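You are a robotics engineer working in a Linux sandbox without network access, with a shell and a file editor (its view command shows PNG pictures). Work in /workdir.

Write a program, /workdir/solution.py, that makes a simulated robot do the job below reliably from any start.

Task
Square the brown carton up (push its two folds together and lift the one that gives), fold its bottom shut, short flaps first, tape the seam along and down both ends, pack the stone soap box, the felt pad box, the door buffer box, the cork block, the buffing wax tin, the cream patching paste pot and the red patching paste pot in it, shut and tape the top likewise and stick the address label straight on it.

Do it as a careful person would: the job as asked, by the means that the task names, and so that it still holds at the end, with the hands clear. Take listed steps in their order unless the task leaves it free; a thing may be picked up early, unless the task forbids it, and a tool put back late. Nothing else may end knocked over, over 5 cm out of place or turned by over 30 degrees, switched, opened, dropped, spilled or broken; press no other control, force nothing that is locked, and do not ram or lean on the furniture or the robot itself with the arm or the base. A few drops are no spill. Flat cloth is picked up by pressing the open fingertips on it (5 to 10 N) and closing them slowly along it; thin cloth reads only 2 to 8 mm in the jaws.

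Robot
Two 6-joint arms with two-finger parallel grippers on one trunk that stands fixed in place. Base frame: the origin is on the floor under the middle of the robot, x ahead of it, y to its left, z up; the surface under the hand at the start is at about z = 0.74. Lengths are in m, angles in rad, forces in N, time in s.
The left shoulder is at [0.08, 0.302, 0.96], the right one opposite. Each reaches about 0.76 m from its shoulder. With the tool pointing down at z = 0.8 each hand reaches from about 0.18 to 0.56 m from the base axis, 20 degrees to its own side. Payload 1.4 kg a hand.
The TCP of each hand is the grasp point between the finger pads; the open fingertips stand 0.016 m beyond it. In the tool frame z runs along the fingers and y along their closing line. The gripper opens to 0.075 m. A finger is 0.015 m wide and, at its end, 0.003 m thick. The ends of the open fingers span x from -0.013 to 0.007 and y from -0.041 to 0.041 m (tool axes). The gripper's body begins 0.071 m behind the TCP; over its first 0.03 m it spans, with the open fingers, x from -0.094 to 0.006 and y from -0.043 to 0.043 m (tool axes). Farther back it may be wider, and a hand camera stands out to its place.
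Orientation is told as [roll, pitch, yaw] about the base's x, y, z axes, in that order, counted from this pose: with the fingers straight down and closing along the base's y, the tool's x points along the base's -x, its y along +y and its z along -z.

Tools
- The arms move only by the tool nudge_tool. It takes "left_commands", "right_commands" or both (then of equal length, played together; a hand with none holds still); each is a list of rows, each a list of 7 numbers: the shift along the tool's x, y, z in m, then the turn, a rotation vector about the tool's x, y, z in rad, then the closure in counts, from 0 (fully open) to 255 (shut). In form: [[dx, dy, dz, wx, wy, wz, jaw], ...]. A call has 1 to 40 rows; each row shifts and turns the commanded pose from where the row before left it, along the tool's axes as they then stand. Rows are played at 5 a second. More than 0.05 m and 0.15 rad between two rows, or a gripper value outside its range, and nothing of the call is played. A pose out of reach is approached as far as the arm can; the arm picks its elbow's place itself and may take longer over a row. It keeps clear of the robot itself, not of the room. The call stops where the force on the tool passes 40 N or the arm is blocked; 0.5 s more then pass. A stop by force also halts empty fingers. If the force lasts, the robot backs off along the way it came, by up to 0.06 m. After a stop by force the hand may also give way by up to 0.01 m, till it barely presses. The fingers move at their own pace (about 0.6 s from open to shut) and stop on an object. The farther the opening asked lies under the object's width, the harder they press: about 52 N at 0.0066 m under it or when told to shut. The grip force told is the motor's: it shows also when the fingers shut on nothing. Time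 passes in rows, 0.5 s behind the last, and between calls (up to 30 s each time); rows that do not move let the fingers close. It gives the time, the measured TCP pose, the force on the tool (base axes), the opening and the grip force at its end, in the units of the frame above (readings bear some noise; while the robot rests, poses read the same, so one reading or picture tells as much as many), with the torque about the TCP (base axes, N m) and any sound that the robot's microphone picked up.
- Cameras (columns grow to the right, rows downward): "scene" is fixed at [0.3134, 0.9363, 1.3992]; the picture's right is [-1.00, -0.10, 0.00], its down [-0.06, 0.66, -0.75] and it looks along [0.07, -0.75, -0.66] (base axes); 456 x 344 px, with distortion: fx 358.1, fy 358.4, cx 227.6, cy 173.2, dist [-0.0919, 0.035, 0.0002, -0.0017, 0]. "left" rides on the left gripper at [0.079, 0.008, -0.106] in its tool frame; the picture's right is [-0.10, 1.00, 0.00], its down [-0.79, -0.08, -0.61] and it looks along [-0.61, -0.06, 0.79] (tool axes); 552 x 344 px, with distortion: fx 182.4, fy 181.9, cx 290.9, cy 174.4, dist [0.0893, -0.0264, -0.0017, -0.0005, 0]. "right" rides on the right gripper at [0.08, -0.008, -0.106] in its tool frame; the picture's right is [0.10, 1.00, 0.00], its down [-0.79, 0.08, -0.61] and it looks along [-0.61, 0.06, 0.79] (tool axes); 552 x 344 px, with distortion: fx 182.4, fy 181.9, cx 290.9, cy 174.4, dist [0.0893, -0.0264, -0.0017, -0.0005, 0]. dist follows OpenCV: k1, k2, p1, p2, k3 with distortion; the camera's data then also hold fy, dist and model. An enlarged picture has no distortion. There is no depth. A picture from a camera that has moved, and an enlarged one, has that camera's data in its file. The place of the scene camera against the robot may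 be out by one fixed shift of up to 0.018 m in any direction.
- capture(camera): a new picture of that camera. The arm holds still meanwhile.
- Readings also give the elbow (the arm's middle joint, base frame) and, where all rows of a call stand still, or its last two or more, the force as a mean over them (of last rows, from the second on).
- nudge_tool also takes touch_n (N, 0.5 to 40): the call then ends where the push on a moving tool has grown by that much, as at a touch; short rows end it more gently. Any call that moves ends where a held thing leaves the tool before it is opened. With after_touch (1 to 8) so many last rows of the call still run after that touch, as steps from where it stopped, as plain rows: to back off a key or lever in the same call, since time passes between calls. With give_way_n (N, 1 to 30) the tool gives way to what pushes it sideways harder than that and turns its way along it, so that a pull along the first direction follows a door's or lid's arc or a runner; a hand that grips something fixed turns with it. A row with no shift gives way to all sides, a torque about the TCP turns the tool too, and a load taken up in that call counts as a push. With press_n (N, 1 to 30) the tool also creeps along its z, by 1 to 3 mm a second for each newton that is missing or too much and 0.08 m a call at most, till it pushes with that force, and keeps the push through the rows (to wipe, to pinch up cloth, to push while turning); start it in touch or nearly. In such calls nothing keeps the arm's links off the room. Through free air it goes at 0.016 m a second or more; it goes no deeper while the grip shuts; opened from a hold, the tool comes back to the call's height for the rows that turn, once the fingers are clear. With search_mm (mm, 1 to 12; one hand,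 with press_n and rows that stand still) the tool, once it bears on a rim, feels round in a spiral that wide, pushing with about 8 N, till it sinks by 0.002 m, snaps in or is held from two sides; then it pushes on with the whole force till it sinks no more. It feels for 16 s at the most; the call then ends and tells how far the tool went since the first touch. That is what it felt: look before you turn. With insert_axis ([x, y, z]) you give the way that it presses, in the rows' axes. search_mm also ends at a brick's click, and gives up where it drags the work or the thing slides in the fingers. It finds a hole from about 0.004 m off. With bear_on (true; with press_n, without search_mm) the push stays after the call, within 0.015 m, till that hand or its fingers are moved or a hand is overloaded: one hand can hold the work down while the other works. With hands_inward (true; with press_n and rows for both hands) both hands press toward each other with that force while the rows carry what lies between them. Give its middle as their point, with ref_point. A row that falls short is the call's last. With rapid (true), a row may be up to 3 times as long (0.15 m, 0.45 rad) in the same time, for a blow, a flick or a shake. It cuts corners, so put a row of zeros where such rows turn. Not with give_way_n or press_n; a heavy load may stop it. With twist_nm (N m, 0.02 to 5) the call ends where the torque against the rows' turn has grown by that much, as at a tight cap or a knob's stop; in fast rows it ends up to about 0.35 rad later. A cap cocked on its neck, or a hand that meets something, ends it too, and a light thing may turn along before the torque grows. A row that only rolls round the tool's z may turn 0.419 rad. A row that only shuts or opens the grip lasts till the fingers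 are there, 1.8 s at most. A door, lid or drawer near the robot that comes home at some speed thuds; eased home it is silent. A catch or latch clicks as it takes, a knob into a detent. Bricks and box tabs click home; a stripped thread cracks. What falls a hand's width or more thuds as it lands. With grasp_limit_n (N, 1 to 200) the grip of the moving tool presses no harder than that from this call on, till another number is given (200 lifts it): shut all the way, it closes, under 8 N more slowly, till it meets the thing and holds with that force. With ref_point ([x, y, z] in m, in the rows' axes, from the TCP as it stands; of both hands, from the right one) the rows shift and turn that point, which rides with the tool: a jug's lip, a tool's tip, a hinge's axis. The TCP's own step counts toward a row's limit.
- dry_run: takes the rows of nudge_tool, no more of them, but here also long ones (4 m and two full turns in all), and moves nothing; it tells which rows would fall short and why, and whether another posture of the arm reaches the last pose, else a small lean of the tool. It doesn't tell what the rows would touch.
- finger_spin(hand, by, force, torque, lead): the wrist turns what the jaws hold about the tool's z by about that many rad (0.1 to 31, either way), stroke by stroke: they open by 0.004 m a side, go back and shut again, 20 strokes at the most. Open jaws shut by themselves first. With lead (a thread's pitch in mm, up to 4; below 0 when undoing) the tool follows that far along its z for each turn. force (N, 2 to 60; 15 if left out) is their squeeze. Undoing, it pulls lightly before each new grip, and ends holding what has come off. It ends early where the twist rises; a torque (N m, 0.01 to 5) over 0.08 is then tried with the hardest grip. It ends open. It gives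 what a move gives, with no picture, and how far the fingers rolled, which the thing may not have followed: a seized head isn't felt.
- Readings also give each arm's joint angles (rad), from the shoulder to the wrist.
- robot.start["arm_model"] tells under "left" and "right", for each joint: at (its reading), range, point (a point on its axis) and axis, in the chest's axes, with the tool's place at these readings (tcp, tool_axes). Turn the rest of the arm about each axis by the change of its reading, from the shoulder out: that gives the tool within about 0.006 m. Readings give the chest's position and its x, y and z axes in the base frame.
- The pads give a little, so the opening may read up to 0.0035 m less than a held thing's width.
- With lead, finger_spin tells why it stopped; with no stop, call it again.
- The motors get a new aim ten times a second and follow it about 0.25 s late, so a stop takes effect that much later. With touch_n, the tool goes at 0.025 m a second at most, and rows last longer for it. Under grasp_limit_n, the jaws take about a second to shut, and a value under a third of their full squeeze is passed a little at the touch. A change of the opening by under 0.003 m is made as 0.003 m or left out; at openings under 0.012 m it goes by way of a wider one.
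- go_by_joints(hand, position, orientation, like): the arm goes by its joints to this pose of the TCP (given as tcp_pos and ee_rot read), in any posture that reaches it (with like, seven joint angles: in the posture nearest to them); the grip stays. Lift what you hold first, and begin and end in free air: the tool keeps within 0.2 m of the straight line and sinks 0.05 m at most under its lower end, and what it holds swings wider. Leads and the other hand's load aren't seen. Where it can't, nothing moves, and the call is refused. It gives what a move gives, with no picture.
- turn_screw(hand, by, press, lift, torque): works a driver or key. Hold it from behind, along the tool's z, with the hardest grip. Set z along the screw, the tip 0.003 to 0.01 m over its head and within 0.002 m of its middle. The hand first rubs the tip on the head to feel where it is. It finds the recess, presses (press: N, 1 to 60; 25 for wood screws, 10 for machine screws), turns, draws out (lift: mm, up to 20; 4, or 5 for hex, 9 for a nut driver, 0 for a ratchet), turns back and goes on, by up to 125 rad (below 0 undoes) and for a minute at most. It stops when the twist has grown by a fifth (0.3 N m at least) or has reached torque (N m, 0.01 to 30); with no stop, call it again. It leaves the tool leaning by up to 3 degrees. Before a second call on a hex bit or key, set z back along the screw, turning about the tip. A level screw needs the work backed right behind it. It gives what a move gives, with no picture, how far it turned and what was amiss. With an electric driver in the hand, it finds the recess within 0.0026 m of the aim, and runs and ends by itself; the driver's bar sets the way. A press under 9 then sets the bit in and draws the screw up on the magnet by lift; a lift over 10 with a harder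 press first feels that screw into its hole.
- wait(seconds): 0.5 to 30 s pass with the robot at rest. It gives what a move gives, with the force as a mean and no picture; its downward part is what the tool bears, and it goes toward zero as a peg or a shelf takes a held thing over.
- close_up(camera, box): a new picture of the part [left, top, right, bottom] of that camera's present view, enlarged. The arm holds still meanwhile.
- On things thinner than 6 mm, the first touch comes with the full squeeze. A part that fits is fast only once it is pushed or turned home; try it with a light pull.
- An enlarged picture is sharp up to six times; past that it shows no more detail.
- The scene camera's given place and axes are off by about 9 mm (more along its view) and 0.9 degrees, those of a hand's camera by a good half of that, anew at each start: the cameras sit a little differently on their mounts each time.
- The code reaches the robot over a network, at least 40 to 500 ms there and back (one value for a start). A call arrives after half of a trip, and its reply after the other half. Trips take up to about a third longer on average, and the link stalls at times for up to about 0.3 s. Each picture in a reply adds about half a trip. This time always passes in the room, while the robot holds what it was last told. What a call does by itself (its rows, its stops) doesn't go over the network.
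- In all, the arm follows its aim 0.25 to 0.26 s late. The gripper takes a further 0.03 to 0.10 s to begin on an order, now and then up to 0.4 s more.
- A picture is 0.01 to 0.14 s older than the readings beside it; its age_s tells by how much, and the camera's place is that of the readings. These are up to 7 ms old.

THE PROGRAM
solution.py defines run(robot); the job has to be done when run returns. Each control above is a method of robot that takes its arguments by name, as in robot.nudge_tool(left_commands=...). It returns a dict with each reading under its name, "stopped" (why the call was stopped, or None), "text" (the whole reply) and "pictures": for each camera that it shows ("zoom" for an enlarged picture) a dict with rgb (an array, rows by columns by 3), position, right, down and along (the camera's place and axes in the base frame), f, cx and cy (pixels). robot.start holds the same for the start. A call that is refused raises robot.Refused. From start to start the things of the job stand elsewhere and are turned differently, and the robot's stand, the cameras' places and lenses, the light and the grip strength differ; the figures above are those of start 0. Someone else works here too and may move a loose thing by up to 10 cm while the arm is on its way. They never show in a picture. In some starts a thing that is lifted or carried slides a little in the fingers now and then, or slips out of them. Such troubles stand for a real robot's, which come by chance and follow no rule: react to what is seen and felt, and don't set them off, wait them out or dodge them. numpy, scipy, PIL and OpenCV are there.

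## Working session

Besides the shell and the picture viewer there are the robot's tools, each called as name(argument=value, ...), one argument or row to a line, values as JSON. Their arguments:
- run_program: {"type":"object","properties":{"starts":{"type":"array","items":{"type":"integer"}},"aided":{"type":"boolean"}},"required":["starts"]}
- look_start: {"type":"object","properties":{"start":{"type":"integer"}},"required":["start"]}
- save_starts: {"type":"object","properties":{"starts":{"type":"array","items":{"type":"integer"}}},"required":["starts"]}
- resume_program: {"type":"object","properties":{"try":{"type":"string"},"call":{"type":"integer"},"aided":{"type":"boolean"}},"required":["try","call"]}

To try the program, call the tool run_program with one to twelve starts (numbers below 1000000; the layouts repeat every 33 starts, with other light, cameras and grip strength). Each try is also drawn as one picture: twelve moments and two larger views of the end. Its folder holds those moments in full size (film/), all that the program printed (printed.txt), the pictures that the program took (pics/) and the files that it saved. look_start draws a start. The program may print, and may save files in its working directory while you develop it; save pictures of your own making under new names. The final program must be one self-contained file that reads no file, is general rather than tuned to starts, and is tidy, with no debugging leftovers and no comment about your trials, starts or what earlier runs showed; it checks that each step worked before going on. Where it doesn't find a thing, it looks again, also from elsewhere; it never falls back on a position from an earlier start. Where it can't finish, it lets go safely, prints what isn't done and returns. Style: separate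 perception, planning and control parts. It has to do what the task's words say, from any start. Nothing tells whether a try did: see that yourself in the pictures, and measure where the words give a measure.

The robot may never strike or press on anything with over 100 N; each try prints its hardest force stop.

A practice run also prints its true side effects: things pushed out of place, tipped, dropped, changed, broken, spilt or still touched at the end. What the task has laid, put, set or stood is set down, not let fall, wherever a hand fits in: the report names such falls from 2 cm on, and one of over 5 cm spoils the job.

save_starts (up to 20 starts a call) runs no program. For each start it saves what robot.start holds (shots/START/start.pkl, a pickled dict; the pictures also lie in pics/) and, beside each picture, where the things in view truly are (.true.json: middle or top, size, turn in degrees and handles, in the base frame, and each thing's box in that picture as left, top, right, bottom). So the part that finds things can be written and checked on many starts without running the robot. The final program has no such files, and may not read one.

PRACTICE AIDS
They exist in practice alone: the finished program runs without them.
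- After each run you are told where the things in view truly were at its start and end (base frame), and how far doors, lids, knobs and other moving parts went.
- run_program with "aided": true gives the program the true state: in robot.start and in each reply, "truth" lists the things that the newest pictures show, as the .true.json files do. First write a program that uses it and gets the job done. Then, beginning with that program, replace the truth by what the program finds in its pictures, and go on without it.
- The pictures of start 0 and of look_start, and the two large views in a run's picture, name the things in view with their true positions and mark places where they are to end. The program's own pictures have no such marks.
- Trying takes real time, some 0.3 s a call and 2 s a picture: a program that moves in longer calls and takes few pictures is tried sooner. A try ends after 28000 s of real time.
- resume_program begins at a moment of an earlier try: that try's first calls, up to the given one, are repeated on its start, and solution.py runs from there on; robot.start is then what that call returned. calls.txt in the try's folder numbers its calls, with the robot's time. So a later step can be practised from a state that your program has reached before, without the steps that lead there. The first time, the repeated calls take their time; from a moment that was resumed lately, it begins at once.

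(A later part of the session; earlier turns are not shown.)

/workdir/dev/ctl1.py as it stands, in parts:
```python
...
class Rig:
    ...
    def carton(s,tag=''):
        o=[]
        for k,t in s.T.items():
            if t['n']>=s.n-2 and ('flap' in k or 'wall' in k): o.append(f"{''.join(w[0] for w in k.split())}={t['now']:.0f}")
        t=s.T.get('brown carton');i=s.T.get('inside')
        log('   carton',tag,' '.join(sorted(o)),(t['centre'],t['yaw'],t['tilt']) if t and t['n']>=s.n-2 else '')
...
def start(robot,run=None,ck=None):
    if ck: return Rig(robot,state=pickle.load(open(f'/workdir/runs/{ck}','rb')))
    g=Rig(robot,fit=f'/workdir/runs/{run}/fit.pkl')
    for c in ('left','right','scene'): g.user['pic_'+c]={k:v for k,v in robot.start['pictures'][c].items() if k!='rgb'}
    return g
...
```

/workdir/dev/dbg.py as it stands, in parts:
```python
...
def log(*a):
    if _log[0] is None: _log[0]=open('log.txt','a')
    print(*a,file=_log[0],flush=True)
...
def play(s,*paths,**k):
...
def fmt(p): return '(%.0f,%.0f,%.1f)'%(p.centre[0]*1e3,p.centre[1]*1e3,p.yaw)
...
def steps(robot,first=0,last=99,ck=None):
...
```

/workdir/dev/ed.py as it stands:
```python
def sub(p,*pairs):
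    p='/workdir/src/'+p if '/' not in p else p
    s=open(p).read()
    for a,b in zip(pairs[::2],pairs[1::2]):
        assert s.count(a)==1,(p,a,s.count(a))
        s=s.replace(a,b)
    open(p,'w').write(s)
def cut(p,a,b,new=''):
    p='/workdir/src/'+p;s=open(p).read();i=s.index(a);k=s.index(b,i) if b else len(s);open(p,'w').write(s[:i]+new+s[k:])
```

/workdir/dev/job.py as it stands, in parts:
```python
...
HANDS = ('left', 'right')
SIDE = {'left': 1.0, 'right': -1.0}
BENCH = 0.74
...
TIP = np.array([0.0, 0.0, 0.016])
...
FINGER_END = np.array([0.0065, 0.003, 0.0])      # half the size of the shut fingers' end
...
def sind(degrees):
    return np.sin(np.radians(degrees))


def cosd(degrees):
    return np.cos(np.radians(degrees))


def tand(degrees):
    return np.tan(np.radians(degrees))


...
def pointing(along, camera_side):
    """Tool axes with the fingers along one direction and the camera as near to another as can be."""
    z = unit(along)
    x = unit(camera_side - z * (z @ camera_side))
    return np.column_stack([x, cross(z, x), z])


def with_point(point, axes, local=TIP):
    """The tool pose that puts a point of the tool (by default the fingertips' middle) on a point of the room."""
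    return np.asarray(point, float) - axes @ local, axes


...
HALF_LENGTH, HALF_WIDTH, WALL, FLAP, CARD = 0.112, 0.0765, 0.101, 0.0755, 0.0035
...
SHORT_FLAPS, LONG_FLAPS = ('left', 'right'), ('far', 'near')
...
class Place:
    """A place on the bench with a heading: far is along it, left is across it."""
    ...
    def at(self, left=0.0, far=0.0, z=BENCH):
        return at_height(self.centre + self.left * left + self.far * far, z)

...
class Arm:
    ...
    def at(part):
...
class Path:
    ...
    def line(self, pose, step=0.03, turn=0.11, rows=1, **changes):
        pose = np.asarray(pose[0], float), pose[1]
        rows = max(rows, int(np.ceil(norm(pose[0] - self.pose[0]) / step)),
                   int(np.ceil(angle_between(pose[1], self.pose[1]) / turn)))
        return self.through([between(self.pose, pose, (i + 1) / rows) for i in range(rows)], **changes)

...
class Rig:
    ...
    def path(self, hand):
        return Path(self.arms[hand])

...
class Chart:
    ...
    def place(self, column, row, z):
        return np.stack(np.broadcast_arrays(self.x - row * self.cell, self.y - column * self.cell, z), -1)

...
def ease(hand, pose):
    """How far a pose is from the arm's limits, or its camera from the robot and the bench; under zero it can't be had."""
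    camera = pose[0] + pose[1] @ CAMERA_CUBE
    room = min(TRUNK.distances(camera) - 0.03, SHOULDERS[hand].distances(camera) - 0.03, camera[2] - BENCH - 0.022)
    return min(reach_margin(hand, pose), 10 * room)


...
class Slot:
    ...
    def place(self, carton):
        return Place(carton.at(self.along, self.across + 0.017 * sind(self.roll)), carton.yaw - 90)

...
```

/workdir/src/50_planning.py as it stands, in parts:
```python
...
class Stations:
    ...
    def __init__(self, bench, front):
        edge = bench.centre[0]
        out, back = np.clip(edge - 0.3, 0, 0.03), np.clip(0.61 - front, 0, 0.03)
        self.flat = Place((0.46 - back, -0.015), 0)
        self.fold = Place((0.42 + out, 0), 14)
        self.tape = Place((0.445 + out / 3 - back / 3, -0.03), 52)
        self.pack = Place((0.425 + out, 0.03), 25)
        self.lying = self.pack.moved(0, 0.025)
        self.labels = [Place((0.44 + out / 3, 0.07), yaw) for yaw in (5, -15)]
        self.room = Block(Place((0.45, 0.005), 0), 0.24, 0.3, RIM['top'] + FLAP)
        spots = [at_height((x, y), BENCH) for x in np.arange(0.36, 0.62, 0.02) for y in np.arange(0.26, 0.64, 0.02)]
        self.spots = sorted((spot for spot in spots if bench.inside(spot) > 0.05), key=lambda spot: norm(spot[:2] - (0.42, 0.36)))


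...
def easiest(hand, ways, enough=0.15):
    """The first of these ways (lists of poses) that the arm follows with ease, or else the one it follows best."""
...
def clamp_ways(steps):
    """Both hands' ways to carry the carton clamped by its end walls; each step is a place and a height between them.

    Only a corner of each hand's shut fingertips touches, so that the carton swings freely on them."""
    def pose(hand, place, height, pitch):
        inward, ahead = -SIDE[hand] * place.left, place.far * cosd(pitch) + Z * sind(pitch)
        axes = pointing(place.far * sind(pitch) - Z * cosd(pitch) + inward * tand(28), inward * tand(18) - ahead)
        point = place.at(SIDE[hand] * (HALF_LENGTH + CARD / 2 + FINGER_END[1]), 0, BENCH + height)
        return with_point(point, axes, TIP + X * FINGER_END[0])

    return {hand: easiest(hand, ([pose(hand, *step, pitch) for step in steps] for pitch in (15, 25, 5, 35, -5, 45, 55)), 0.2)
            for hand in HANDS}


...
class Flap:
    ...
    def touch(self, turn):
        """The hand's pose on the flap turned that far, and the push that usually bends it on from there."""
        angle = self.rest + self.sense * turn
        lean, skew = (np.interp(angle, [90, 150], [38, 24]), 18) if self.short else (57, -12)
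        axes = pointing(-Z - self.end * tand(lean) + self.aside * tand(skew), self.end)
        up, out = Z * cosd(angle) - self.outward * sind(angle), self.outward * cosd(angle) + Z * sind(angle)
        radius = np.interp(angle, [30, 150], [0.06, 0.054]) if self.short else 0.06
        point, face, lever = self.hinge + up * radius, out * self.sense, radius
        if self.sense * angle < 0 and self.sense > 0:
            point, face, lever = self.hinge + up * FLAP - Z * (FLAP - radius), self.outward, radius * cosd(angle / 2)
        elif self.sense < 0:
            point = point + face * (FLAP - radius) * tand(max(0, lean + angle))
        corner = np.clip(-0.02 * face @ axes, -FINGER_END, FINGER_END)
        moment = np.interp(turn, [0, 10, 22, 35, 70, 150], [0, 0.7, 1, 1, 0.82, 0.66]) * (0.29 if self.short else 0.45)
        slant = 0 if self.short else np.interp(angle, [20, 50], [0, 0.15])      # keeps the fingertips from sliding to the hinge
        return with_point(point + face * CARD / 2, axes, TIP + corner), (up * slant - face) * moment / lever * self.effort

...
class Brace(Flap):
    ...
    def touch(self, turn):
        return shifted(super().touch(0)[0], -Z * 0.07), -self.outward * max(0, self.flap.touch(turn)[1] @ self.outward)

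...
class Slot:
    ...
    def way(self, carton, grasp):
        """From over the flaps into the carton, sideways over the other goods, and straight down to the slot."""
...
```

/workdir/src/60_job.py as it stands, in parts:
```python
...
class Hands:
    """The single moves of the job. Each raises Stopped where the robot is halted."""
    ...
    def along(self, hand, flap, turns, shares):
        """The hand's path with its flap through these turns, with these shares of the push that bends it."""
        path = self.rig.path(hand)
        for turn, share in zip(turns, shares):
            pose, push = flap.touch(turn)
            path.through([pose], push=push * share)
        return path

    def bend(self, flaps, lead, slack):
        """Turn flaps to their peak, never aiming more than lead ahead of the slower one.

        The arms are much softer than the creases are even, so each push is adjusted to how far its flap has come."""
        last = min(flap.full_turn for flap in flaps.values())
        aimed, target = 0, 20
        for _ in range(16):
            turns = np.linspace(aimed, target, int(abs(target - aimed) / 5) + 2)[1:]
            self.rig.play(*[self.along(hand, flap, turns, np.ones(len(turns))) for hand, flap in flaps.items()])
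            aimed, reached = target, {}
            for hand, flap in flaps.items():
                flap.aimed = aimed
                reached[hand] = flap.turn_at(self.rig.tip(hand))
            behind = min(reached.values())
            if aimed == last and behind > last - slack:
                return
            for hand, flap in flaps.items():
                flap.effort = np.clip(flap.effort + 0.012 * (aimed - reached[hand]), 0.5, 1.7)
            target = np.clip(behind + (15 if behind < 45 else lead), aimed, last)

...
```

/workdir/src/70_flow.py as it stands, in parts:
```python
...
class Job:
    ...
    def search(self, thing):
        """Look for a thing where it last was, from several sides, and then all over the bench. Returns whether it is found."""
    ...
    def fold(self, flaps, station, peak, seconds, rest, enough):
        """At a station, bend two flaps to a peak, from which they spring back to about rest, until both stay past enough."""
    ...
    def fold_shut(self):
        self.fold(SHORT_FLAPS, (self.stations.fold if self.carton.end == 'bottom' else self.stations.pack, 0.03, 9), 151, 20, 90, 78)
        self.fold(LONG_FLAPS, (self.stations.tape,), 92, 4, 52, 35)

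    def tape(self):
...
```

```bash
cd /workdir/dev; grep -n "FINGER_END =" ../src/*; cat > t.py <<'E'
from dbg import *
def pose(hand,place,height,pitch,lean,spin):
    inward,ahead=-SIDE[hand]*place.left,place.far*cosd(pitch)+Z*sind(pitch)
    axes=pointing(place.far*sind(pitch)-Z*cosd(pitch)+inward*tand(lean),inward*tand(spin)-ahead)
    return with_point(place.at(SIDE[hand]*(HALF_LENGTH+CARD/2+FINGER_END[1]),0,BENCH+height),axes,TIP+X*FINGER_END[0])
P=(15,25,5,35,-5,45,55)
def best(hand,C,h,opts): return max((min(ease(hand,pose(hand,C,z,*o)) for z in(h,h+.02)),o) for o in opts)
for C in [Place((.445,-.03),52),Place((.451,-.036),58),Place((.464,-.013),58),Place((.456,-.04),63),Place((.411,-.084),63),Place((.47,-.06),60),Place((.42,-.07),55)]:
  for h in(.16,.065):
    print(fmt(C),h,end=' ')
    for hand in HANDS:
        for opts in([(p,28,18) for p in P],[(p,28,s) for p in P+(65,-15) for s in(18,8,35)],[(p,20,s) for p in P+(65,-15) for s in(18,8,35)]):
            m,o=best(hand,C,h,opts);print('%.2f'%m,o,end=' ')
        print('|',end=' ')
    print()
E
python3 t.py
```

```text
../src/10_geometry.py:18:FINGER_END = np.array([0.0065, 0.003, 0.0])      # half the size of the shut fingers' end
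(445,-30,52.0) 0.16 0.29 (5, 28, 18) 0.44 (5, 28, 8) 0.47 (-15, 20, 8) | 0.37 (55, 28, 18) 0.42 (55, 28, 8) 0.64 (55, 20, 8) | 
(445,-30,52.0) 0.065 0.29 (5, 28, 18) 0.44 (5, 28, 8) 0.47 (-15, 20, 8) | 0.53 (55, 28, 18) 0.53 (55, 28, 18) 0.68 (45, 20, 8) | 
(451,-36,58.0) 0.16 0.12 (5, 28, 18) 0.28 (5, 28, 8) 0.31 (-15, 20, 8) | -0.01 (55, 28, 18) 0.32 (65, 28, 8) 0.46 (65, 20, 8) | 
(451,-36,58.0) 0.065 0.12 (5, 28, 18) 0.28 (5, 28, 8) 0.31 (-15, 20, 8) | 0.20 (55, 28, 18) 0.32 (65, 28, 35) 0.58 (55, 20, 18) | 
(464,-13,58.0) 0.16 0.20 (5, 28, 18) 0.36 (5, 28, 8) 0.39 (-15, 20, 8) | -0.12 (55, 28, 18) 0.24 (65, 28, 8) 0.49 (65, 20, 8) | 
(464,-13,58.0) 0.065 0.20 (5, 28, 18) 0.36 (5, 28, 8) 0.39 (-15, 20, 8) | 0.09 (55, 28, 18) 0.29 (65, 28, 18) 0.52 (55, 20, 8) | 
(456,-40,63.0) 0.16 -0.01 (5, 28, 18) 0.15 (5, 28, 8) 0.17 (-15, 20, 8) | -0.32 (55, 28, 18) -0.05 (65, 28, 8) 0.41 (65, 20, 8) | 
(456,-40,63.0) 0.065 -0.01 (5, 28, 18) 0.15 (5, 28, 8) 0.17 (-15, 20, 8) | -0.12 (55, 28, 18) 0.14 (65, 28, 8) 0.41 (65, 20, 35) | 
(411,-84,63.0) 0.16 -0.20 (-5, 28, 18) -0.03 (-5, 28, 8) -0.01 (-15, 20, 8) | -0.04 (55, 28, 18) 0.15 (65, 28, 8) 0.48 (55, 20, 8) | 
(411,-84,63.0) 0.065 -0.20 (-5, 28, 18) -0.03 (-5, 28, 8) -0.01 (-15, 20, 8) | 0.28 (55, 28, 18) 0.35 (55, 28, 8) 0.55 (45, 20, 8) | 
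(470,-60,60.0) 0.16 0.05 (5, 28, 18) 0.22 (5, 28, 8) 0.23 (-15, 20, 8) | -0.33 (55, 28, 18) -0.05 (65, 28, 8) 0.40 (65, 20, 8) | 
(470,-60,60.0) 0.065 0.05 (5, 28, 18) 0.22 (5, 28, 8) 0.23 (-15, 20, 8) | -0.12 (55, 28, 18) 0.13 (65, 28, 8) 0.40 (65, 20, 35) | 
(420,-70,55.0) 0.16 0.06 (5, 28, 18) 0.23 (5, 28, 8) 0.25 (-15, 20, 8) | 0.39 (55, 28, 18) 0.44 (55, 28, 8) 0.59 (55, 20, 8) | 
(420,-70,55.0) 0.065 0.06 (5, 28, 18) 0.23 (5, 28, 8) 0.25 (-15, 20, 8) | 0.50 (55, 28, 18) 0.50 (55, 28, 8) 0.73 (45, 20, 8) | 
```

```bash
cd /workdir/dev; cat > e1.py <<'E'
from ed import *
sub('50_planning.py',
"""    def pose(hand, place, height, pitch):
        inward,""","""    def pose(hand, place, height, pitch, lean, spin):
        inward,""",
"inward * tand(28), inward * tand(18) - ahead)","inward * tand(lean), inward * tand(spin) - ahead)",
"""    return {hand: easiest(hand, ([pose(hand, *step, pitch) for step in steps] for pitch in (15, 25, 5, 35, -5, 45, 55)), 0.2)
            for hand in HANDS}
""","""    def way(hand, *slant):
        return easiest(hand, ([pose(hand, *step, pitch, *slant) for step in steps] for pitch in (15, 25, 5, 35, -5, 45, 55, 62)), 0.2)

    return {hand: easiest(hand, (way(hand, *slant) for slant in ((28, 18), (28, 12), (24, 10), (20, 7))), 0.01) for hand in HANDS}
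""",
"""        radius = np.interp(angle, [30, 150], [0.06, 0.054]) if self.short else 0.06
""","""        again = self.rest * self.sense > 15                  # a crease that has been bent that way before is springy for longer
        radius = np.interp(angle, [30, 150], [0.06, 0.054]) if self.short else 0.055 if again else 0.06
""",
"""        moment = np.interp(turn, [0, 10, 22, 35, 70, 150], [0, 0.7, 1, 1, 0.82, 0.66]) * (0.29 if self.short else 0.45)
""","""        shares = ([0, 38], [0, 0.9]) if again else ([0, 10, 22, 35, 70, 150], [0, 0.7, 1, 1, 0.82, 0.66])
        moment = np.interp(turn, *shares) * (0.29 if self.short else 0.45)
""",
"-self.outward * max(0, self.flap.touch(turn)[1] @ self.outward)","-self.outward * 0.8 * max(0, self.flap.touch(turn)[1] @ self.outward)",
"""        self.pack = Place((0.425 + out, 0.03), 25)
""","""        self.long_flaps = {'top': self.tape, 'bottom': Place(self.tape.centre, 49)}      # bending them turns an empty carton
        self.pack = Place((0.425 + out, 0.03), 25)
""")
sub('70_flow.py',"self.fold(LONG_FLAPS, (self.stations.tape,), 92","self.fold(LONG_FLAPS, (self.stations.long_flaps[self.carton.end],), 92")
sub('60_job.py',
"""        aimed, target = 0, 20
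        for _ in range(16):
""","""        aimed, target, progress = 0, 20, []
        for _ in range(20):
""",
"""            if aimed == last and behind > last - slack:
                return
""","""            progress.append(behind)
            if (aimed == last and behind > last - slack) or (len(progress) > 5 and behind < progress[-6] + 3):
                return
""")
E
python3 e1.py; python3 build.py; (python3 dryall.py 0 1 2 3 4 5 6 7 8 9 10 | cut -c1-250) & python3 dryall.py 12 14 15 17 20 22 25 29 | cut -c1-250; wait
cat >> dbg.py <<'E'
def spoil(end,lag):
    "make the first long flap fold of this end leave one flap behind"
    b=Hands.bend
    def once(h,flaps,lead,slack):
        L=sys._getframe(1).f_locals
        if L['short'] or L['carton'].end!=end: return b(h,flaps,lead,slack)
        Hands.bend=b;log('SPOIL',end,lag);o=HANDS[lag=='left']
        for f in flaps.values(): f.full_turn=58
        b(h,flaps,lead,slack)
        h.rig.play(h.along(lag,flaps[lag],[50,40,30,20],[.7,.4,.1,0]),h.along(o,flaps[o],[55,55,60,65],[.7,.5,.4,.4]))
        h.rig.play(h.rig.path(o).line(flaps[o].touch(92)[0],rows=8,push=-Z*9));flaps[lag].aimed=20;flaps[o].aimed=92
    Hands.bend=once
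def start_no(): return int(re.search(r'start(\d+)',os.getcwd())[1]) if 'start' in os.getcwd() else None
E
grep -rn "getcwd\|cwd" ../runs/092_start66/printed.txt | head -2; ls -la ../runs/092_start66 | head
```

```text
12  771s cpu4 (380,-405,70.0) {'press_label:2109 hands': -0.013}
14  792s cpu5 (395,-390,60.0) {}
15  822s cpu5 (395,-405,60.0) {}
17  787s cpu4 (380,-390,60.0) {}
20  764s cpu5 (410,-405,70.0) {}
22  771s cpu5 (515,-465,50.0) {'press_label:2109 hands': -0.022}
25  807s cpu5 (320,-375,60.0) {}
29  776s cpu4 (455,-495,50.0) {}
0  784s cpu5 (305,-390,70.0) {'lay_label:2114 hands': 0.009, 'press_label:2109 hands': -0.013}
1  743s cpu5 (305,-420,70.0) {}
2  780s cpu5 (380,-390,60.0) {}
3  807s cpu5 (305,-375,40.0) {}
4  768s cpu5 (395,-420,70.0) {}
5  762s cpu5 (380,-390,70.0) {}
6  799s cpu5 (275,-390,60.0) {}
7  784s cpu6 (350,-345,30.0) {}
8  820s cpu5 (410,-420,70.0) {}
9  819s cpu5 (425,-420,60.0) {}
10  772s cpu5 (410,-540,40.0) {'lay_label:2114 hands': 0.004, 'press_label:2109 hands': -0.02}
total 7976
drwxr-xr-x   5 agent agent    4096 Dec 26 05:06 .
drwxr-xr-x 133 agent agent    4096 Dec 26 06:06 ..
-rw-r--r--   1 agent agent    4389 Jan  1  1970 calls.txt
-rw-r--r--   1 agent agent 1641657 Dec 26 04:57 ck_00.pkl
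-rw-r--r--   1 agent agent 1641783 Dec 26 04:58 ck_01.pkl
-rw-r--r--   1 agent agent 1648109 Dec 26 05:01 ck_02.pkl
-rw-r--r--   1 agent agent 1648106 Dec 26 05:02 ck_03.pkl
drwxr-xr-x   2 agent agent    4096 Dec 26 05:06 film
-rw-r--r--   1 agent agent 1540438 Jan  1  1970 film.png
```

```bash
cd /workdir; ls; ls runs | tail -20; cat solution.py; cat dev/dbg.py; wc -l src/*
```

```text
dev
pics
runs
shots
solution.py
src
start0
tmp
088_start51
089_start59
089_start60
089_start62
089_start65
090_start59
091_start59
091_start60
091_start62
091_start65
092_start66
092_start67
092_start68
092_start69
093_start66
094_start66
095_start66
096_start66
097_start68
098_start66
import sys; sys.path.insert(0,'/workdir/dev')
from dbg import *
def run(robot):
    flap_trace()
    j=restore(robot,'094_start66/ck_long.pkl')
    b=Hands.bend
    def once(h,flaps,lead,slack):
        Hands.bend=b
        for f in flaps.values(): f.full_turn=58
        b(h,flaps,lead,slack)
        h.rig.play(h.along('left',flaps['left'],[50,40,30,20],[.7,.4,.1,0]),h.along('right',flaps['right'],[55,55,60,65],[.7,.5,.4,.4]))
        h.rig.play(h.rig.path('right').line(flaps['right'].touch(92)[0],rows=8,push=-Z*9));flaps['left'].aimed=20;flaps['right'].aimed=92
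    Hands.bend=once
    j.fold(LONG_FLAPS,(j.stations.tape,),92,4,52,35)
    j.slide_to(j.stations.tape)
    j.hands.fold_pair(j.carton.changed(near=35,far=55),False,92,1);j.see_carton(j.carton,far=(0,77),near=(0,77))
import time,pickle,os,sys,json,traceback
import job
from job import *
np.set_printoptions(precision=4,suppress=True,linewidth=200)
_log=[None]
def log(*a):
    if _log[0] is None: _log[0]=open('log.txt','a')
    print(*a,file=_log[0],flush=True)
class D: cv=[];sounds=True;n=0;T={};all=[];tag='';keep=True;verbose=False;split=0;strict=True;when=lambda fr:True;fix=(.009,.001,1.2)
_call=Rig.call;_look=Rig.look;_play=Rig.play
def note(r):
    for t in r.get('truth',[]):
        t=dict(t)
        for k in ('centre','top'):
            if k in t: t[k]=(about_z(rad(D.fix[2]))@t[k]+[D.fix[0],D.fix[1],0]).round(4).tolist()
        if 'yaw' in t: t['yaw']+=D.fix[2]
        D.T[t['name'].replace('brown carton ','')]=dict(t,n=D.n)
    if 'truth' in r: D.all=r['truth']
def call(s,tool,**k):
    r=_call(s,tool,**k);D.n+=1;note(r)
    for l in r.get('text','').split('\n'):
        if l and ':' not in l[:45] and 'joints allow' not in l and tool not in('capture','close_up'): log(f'    #{D.n} NOTE',l)
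    if r.get('heard') and D.sounds and set(str(r['heard']).replace(',','').split())-{'rip'}: log(f'    #{D.n} heard',r['heard'])
    return r
def look(s,camera,box=None):
    v=_look(s,camera,box)
    if D.keep:
        os.makedirs('v',exist_ok=True);nm=f"v/{D.n:03d}_{camera[0]}{'z' if box is not None else ''}_{sys._getframe(2).f_code.co_name[:8]}"
        cv2.imwrite(nm+'.png',v.rgb[...,::-1]);pickle.dump((v,D.all),open(nm+'.pkl','wb'));v.name=nm
    return v
def caller():
    fr=sys._getframe(2)
    while fr.f_code.co_name in('each','go','attempt','<listcomp>','settle','<lambda>'): fr=fr.f_back
    return fr
def play(s,*paths,**k):
    fr=caller();tag=fr.f_code.co_name
    for p in paths:
        m=min(reach_margin(p.hand,r[0]) for r in p.rows)
        if m<0: log('  !! margin',tag,fr.f_lineno,p.hand,round(m,2),[np.degrees(solve_arm(p.hand,r[0])[0]).round() for r in p.rows if reach_margin(p.hand,r[0])==m][0])
    n=max(len(p.rows) for p in paths)
    if D.split and n>2*D.split and D.verbose and tag in D.verbose and D.when(fr) and sys._getframe(1).f_code.co_name!='go':
        import copy
        for i in range(0,n,D.split):
            qs=[copy.copy(p) for p in paths]
            for q in qs: q.rows=q.rows[i:i+D.split] or q.rows[-1:]
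            _play(s,*qs,**k)
            if tag=='roll':
                L=fr.f_locals;p,R=s.pose('right');q=p+R@on_gun(*ROLLER_AT)-L['carton'].centre
                log('   roller %.0f %.0f %.0f'%(q@L['carton'].left*1e3,q@L['carton'].far*1e3,(q[2]+BENCH-L['top'])*1e3),s.reply.get('heard'),np.round(s.reply['right_wrist_force']))
            else: D.each(s,f' .{i+D.split}',[p.hand for p in paths])
        return
    try: _play(s,*paths,**k)
    except Stopped as e:
        log(f'  STOP #{D.n} {tag}:{fr.f_lineno}',str(e)[:150]);show(s,'   ',[p.hand for p in paths]);raise
    if tag=='push_folds':
        L=fr.f_locals
        if 'at_fold' not in L: D.pf=['z%.1f'%(s.miss('right')[2]*1e3)]
        elif s.arms['right'].push.any(): D.pf.append('%s s%.0f'%((s.miss('right')*1e3).round().astype(int),L['span']()*1e3))
    if tag=='roll' and 'top' in fr.f_locals:
        L=fr.f_locals;p,R=s.pose('right');q=p+R@on_gun(*ROLLER_AT)-L['carton'].centre
        tag='roll %.0f %.0f %.0f'%(q@L['carton'].left*1e3,q@L['carton'].far*1e3,(q[2]+BENCH-L['top'])*1e3)
    if D.verbose is True or D.verbose and tag.split()[0] in D.verbose and D.when(fr): show(s,tag,[p.hand for p in paths],True)
D.each=lambda *a:show(*a)
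Rig.call=call;Rig.look=look;Rig.play=play
def state():
    o=[]
    for k,t in D.T.items():
        if t['n']>=D.n and 'now' in t and abs(t['now'])>2.5 and 'wall' not in k and not('bottom' in k and abs(t['now']-90)<1): o.append(f"{''.join(w[0] for w in k.split())}={t['now']:.0f}")
    if any(k.endswith('wall') and t['n']>=D.n for k,t in D.T.items()) and abs(shear())>3: o.append(f'W={90-shear():.1f}')
    t=D.T.get('brown carton')
    if t and t['n']>=D.n: o.append(f"|{[round(x*1000) for x in t['centre']]} y{t['yaw']:.0f} t{t['tilt']}")
    return ' '.join(sorted(o))
def show(g,tag='',hands=HANDS,st=True):
    o=f"#{D.n} t={g.reply['clock']:.0f} {tag}"
    for h in hands:
        p,R=g.pose(h)
        o+=f" {h[0].upper()}{(p*1000).round().astype(int).tolist()} e{(g.miss(h)*1000).round().astype(int).tolist()} F{np.round(g.reply[h+'_wrist_force']).astype(int).tolist()} w{g.width(h)*1000:.0f}"
    log((o+(' '+state() if st else '')).replace(', ',','))
def ckpt(obj,name):
    g=obj if isinstance(obj,Rig) else obj.rig
    rb,rp=g.robot,g.reply;g.robot=None;g.reply={k:v for k,v in rp.items() if k!='pictures'}
    pickle.dump((obj,D.n,D.T,D.all,D.fix),open(f'ck_{name}.pkl','wb'));g.robot,g.reply=rb,rp
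    log('CKPT',name,'call',D.n,'t',rp['clock'])
def restore(robot,path):
    obj,D.n,D.T,D.all,D.fix=pickle.load(open('/workdir/runs/'+path,'rb'))
    (obj if isinstance(obj,Rig) else obj.rig).robot=robot
    return remap(obj)
def shear():
    ws=[(v['n'],v['now'] if 'back' not in k else 180-v['now']) for k,v in D.T.items() if k.endswith('wall')]
    return 90-max(ws)[1]
def t_flat():
    t=D.T['brown carton'];return Place(t['centre'],t['yaw']+90)
def t_lying():
    t=D.T['brown carton'];p=Place(t['centre'],wrap(t['yaw']+90,180));return Place(p.at(-0.0765*sind(shear())),p.yaw)
def t_stand():
    t=D.T['brown carton'];sh=shear();a=wrap(t['yaw']+90,180);fr=np.array(t['centre']);i=np.array(D.T['inside']['top'])
    s=np.sign((i-fr)@heading(a));return Place(fr+s*0.0765*heading(a-sh),a-sh/2)
def t_gun():
    t=D.T['red tape gun'];p=Place(t['centre'],t['yaw']);return Place(p.at(0.008,0.033),p.yaw)
def zoom(g,point,half,cam='scene'):
    v=g.lenses[cam] if cam=='scene' else g.look(cam)
    u=v.project(np.array(point,float));r=half*v.lens[0,0]/norm(point-v.position);H,W=v.rgb.shape[:2]
    return g.look(cam,[max(0,u[0]-r*1.3),max(0,u[1]-r),min(W,u[0]+r*1.3),min(H,u[1]+r)])
def edge(c,d): return Place(c.at(0,d),c.yaw)
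def t_up():
    t=D.T['brown carton'];a=t['yaw']+90
    return Place(np.array(t['centre'])-.0765*heading(a-shear()*0),a)
def fmt(p): return '(%.0f,%.0f,%.1f)'%(p.centre[0]*1e3,p.centre[1]*1e3,p.yaw)
def tplace(t): return Place(about_z(rad(D.fix[2]))@t['centre']+[D.fix[0],D.fix[1],0],t['yaw']+D.fix[2]+90*(t['size'][0]<t['size'][1]))
def t_inside(c):
    o=[]
    for t in D.all:
        if any(w in t['name'] for w in('box','pot','tin','cork')):
            p=about_z(rad(D.fix[2]))@t['centre']+[D.fix[0],D.fix[1],0]-c.centre
            if norm(p[:2])<.13: o.append('%s(%.0f,%.0f,%.0f y%.0f t%d)'%(t['name'][:4],p@c.left*1e3,p@c.far*1e3,(p[2]-t['size'][2]/2)*1e3,wrap(t['yaw']+D.fix[2]-c.yaw-90*(t['size'][0]>=t['size'][1]),180),t['tilt']))
    return ' '.join(o)
def align(j):
    "rigid shift from truth to the robot's frame, from the goods as found"
    a,b=[],[]
    for g in GOODS[:5]:
        if g.name in D.T: a.append(D.T[g.name]['centre']);b.append(j.places[g].centre)
    if 'red tape gun' in D.T: a.append(t_gun().centre);b.append(j.places['gun'].centre)
    if len(a)<3: return
    a,b=np.array(a)[:,:2],np.array(b)[:,:2];ca,cb=a.mean(0),b.mean(0);H=(a-ca).T@(b-cb);th=np.arctan2(H[0,1]-H[1,0],H[0,0]+H[1,1])
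    R=about_z(th)[:2,:2];sh=cb-R@ca;D.fix=(*sh,np.degrees(th));D.T={}
    log('fix',np.round(D.fix,4),'res',(np.linalg.norm(a@R.T+sh-b,axis=1)*1e3).round())
def wrapm(cls,name,before=None,after=None):
    f=getattr(cls,name)
    def w(s,*a,**k):
        if before: before(s,*a,**k)
        r=f(s,*a,**k)
        if after: after(s,r,*a,**k)
        return r
    w.__name__=name;setattr(cls,name,w)
def t_carton(c):
    try:
        t=D.T['brown carton']
        if t['n']<D.n-1: return '?'
        if c.lying: p=Place(t['centre'],c.place.yaw+wrap(t['yaw']+90-c.place.yaw,180));q=p.centre-c.place.centre
        else:
            a=c.place.yaw+wrap(t['yaw']+90-c.place.yaw,180);q=np.array(t['centre'])-c.place.centre;s=np.sign(q@c.place.far);p=Place(t['centre'],a);q=q-s*.0765*p.far
        return 'err(%.0f,%.0f,%.1f)'%(q@c.place.left*1e3,q@c.place.far*1e3,p.yaw-c.place.yaw)
    except Exception as e: return repr(e)
_fc=job.fit_carton
def fc(carton,sights,*a):
    c,f=_fc(carton,sights,*a);D.fits.append(f'{f.score:.2f}/e{f.edges:.2f}/v{f.in_view:.2f}')
    if D.keep and hasattr(sights[0].view,'name'): pickle.dump((carton,a,c,[x.view.name for x in sights],[x.bench_tone for x in sights],D.T,D.fix),open(f'v/fit_{D.n:03d}_{len(D.fits)}.pk','wb'))
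    return c,f
D.fits=[];job.fit_carton=fc
def after_see(j,r,*a,**k):
    c=j.carton
    log(f"#{D.n} t={j.rig.reply['clock']:.0f} see<{sys._getframe(2).f_code.co_name}",c.end,'lying'*c.lying,fmt(c.place),' '.join(f'{k[0]}{v:.0f}' for k,v in c.angles.items() if v),*D.fits,t_carton(c),state());D.fits=[]
wrapm(Job,'see_carton',None,after_see)
_fit=job.fit;_fn=job.fit_near
def report(f):
    fr=sys._getframe(2);n=fr.f_code.co_name;L=fr.f_locals
    if n=='still_there': log(f"#{D.n} still {str(L['thing'])[:9]} {f.score:.2f}/v{f.in_view:.2f}",fmt(f.place),'d%.0f,%.0f z%.0f'%(norm(f.place.centre-L['old'].centre)*1e3,f.place.yaw-L['old'].yaw,f.rise*1e3))
    if n in('in_slot','label_lies'): log(f"#{D.n} {n} {f.score:.2f}/v{f.in_view:.2f}",'d%.0f,%.0f'%(norm(f.place.centre-L['place'].centre)*1e3,f.place.yaw-L['place'].yaw))
    if n=='take_label': log(f"#{D.n} feeder {f.score:.2f} tilt",L['tilt'],'skew',L['skew'])
    return f
job.fit=lambda *a:report(_fit(*a));job.fit_near=lambda *a:report(_fn(*a))
_tc=job.tape_cover
def tc(c,s,side):
    r=_tc(c,s,side);D.cv.append(round(r,2))
    if side==-1: log(f'#{D.n} cover',D.cv);D.cv=[]
    if D.keep: pickle.dump((c,[s.view.name],[s.bench_tone]),open(f'v/cover_{D.n:03d}_{s.view.camera[0]}.pk','wb'))
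    return r
job.tape_cover=tc
wrapm(Job,'search',lambda j,t:log(f'#{D.n} SEARCH',t),lambda j,r,t:log(f'#{D.n}  found',r,fmt(j.places[t]) if t in j.places else 'gone'))
wrapm(Hands,'back_off',lambda h:log(f'#{D.n} back_off'))
wrapm(Hands,'push_folds',None,lambda h,r,f,rise:log(f'#{D.n} push_folds',rise,bool(r),*D.pf,state()))
wrapm(Hands,'lift_good',None,lambda h,r,g,p:log(f'#{D.n} lift',g.good.name[:9],r,'w%.0f'%(h.rig.width('left')*1e3),'turn%d p%d r%d a%d s%d'%(g.turn,g.pitch,g.roll,g.askew,g.shift*1e3)))
wrapm(Hands,'lift_gun',None,lambda h,r,*a:log(f'#{D.n} lift gun',r,'w%.0f'%(h.rig.width('right')*1e3)))
STEPS='survey make_room square_up stand_up fold_shut tape turn_over pack fold_shut tape put_gun_back stick_label'.split()
def steps(robot,first=0,last=99,ck=None):
    "run steps first..last of the job with a checkpoint after each"
    if ck: j=restore(robot,ck)
    else: D.fix=(0,0,0);note(robot.start);j=Job(robot)
    for i,nm in list(enumerate(STEPS))[first:last+1]:
        keep=D.keep;D.keep=keep and i>0
        try: j.carry_out(getattr(j,nm))
        except Exception as e:
            log('FAILED',i,nm,repr(e),''.join(traceback.format_tb(e.__traceback__)[-3:])[-500:] if not isinstance(e,Trouble) else '',*D.fits);D.fits=[];j.rig.look('scene');j.let_go();return j
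        D.keep=keep
        if i==0: align(j);log(*[str(t)[:5]+fmt(p) for t,p in j.places.items()],'bench',fmt(j.bench))
        if nm=='pack': log(t_inside(j.carton.place))
        ckpt(j,f'{i:02d}')
    if last>=11: j.let_go()
    return j
def clamp_each(s,tag,hs):
    t=D.T['brown carton'];yaw=t['yaw']+90;tl=t['tilt'];c=np.array(t['centre'])
    ax=-heading(yaw)*cosd(tl)+Z*sind(tl);up=heading(yaw)*sind(tl)+Z*cosd(tl);lf=heading(yaw+90)
    log(tag,*[(np.array([ax,up,lf])@(s.tip(h)-c)*1e3).round().astype(int) for h in HANDS],*[(s.miss(h)*1e3).round().astype(int) for h in HANDS],*[np.round(s.reply[h+'_wrist_force']).astype(int) for h in HANDS],state())
def remap(j):
    by={g.name:g for g in GOODS}
    for d in(j.places,j.hands.blocks):
        for k in list(d):
            if isinstance(k,Good): d[by[k.name]]=d.pop(k)
    return j
def flap_trace():
    "log each increment of a long flap fold against the true carton"
    def each(s,*paths,**k):
        fr=sys._getframe(1);r=play(s,*paths,**k);M=fr.f_locals;L=fr.f_back.f_locals
        if fr.f_code.co_name=='bend' and 'short' in L and not L['short']:
            keep=D.keep;D.keep=False;s.look('scene');D.keep=keep
            t=D.T['brown carton'];c=L['carton'].place;a=c.yaw+wrap(t['yaw']+90-c.yaw,180);q=np.array(t['centre'])-c.centre
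            p=Place(np.array(t['centre'])-np.sign(q@c.far)*.0765*heading(a),a);rim=RIM[L['carton'].end]
            def rel(h):
                v=s.tip(h)-p.centre;x=.0765-v@p.far*SIDE[h];z=v[2]+BENCH-rim
                return 'r%.0f a%.0f'%(np.hypot(x,z)*1e3,np.degrees(np.arctan2(x,z)))
            log(f'#{D.n}','aim',round(M['target']),'slid %.0f %.0f %.0f'%((p.centre-c.centre)@c.left*1e3,(p.centre-c.centre)@c.far*1e3,p.yaw-c.yaw),
                *[f"{h[0].upper()} {rel(h)} e{L['flaps'][h].effort:.2f}" for h in HANDS],*[x for x in state().split('|')[0].split() if x[0] in 'bf'])
        return r
    Rig.play=each
wrapm(Hands,'tug',None,lambda h,r,w:log(f'#{D.n} tug'))
_em=Hands.emptied
def em(h,hand):
    if sys._getframe(1).f_code.co_name=='put_in': log(f'#{D.n} put',(h.rig.miss(hand)*1e3).round().astype(int))
    return _em(h,hand)
Hands.emptied=em
def spoil(end,lag):
    "make the first long flap fold of this end leave one flap behind"
    b=Hands.bend
    def once(h,flaps,lead,slack):
        L=sys._getframe(1).f_locals
        if L['short'] or L['carton'].end!=end: return b(h,flaps,lead,slack)
        Hands.bend=b;log('SPOIL',end,lag);o=HANDS[lag=='left']
        for f in flaps.values(): f.full_turn=58
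        b(h,flaps,lead,slack)
        h.rig.play(h.along(lag,flaps[lag],[50,40,30,20],[.7,.4,.1,0]),h.along(o,flaps[o],[55,55,60,65],[.7,.5,.4,.4]))
        h.rig.play(h.rig.path(o).line(flaps[o].touch(92)[0],rows=8,push=-Z*9));flaps[lag].aimed=20;flaps[o].aimed=92
    Hands.bend=once
def start_no(): return int(re.search(r'start(\d+)',os.getcwd())[1]) if 'start' in os.getcwd() else None
    18 src/00_head.py
   205 src/10_geometry.py
   169 src/15_things.py
   279 src/20_control.py
   198 src/30_calibration.py
   451 src/40_eyes.py
   473 src/50_planning.py
   337 src/60_job.py
   423 src/70_flow.py
  2553 total
```

```bash
cd /workdir/dev && python3 build.py && cat build.py l.sh && cat > ../solution.py <<'E'
import sys; sys.path.insert(0,'/workdir/dev')
from dbg import *
def run(robot):
    log('cwd',os.getcwd())
    steps(robot,0,11)
E
nproc; free -g
```

```text
import glob,sys
src=''.join(open(f).read() for f in sorted(glob.glob('/workdir/src/*.py')))
open('/workdir/dev/job.py','w').write(src.rstrip()+'\n')
if 'final' in sys.argv: open('/workdir/solution.py','w').write(src.rstrip()+'\n')
#!/bin/bash
# l.sh run [from-checkpoint] [width]
for d in /workdir/runs/${1}_*; do echo "== ${d##*/}"
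awk -v c="CKPT $2" 'f||c=="CKPT "{print} index($0,c)==1{f=1}' $d/log.txt | grep -v '^fix\|bench (\|^CKPT' | cut -c1-${3:-170} | uniq; tail -5 $d/printed.txt 2>/dev/null| cut -c1-200; done
2
               total        used        free      shared  buff/cache   available
Mem:               3           0           3           0           0           3
Swap:              0           0           0
```

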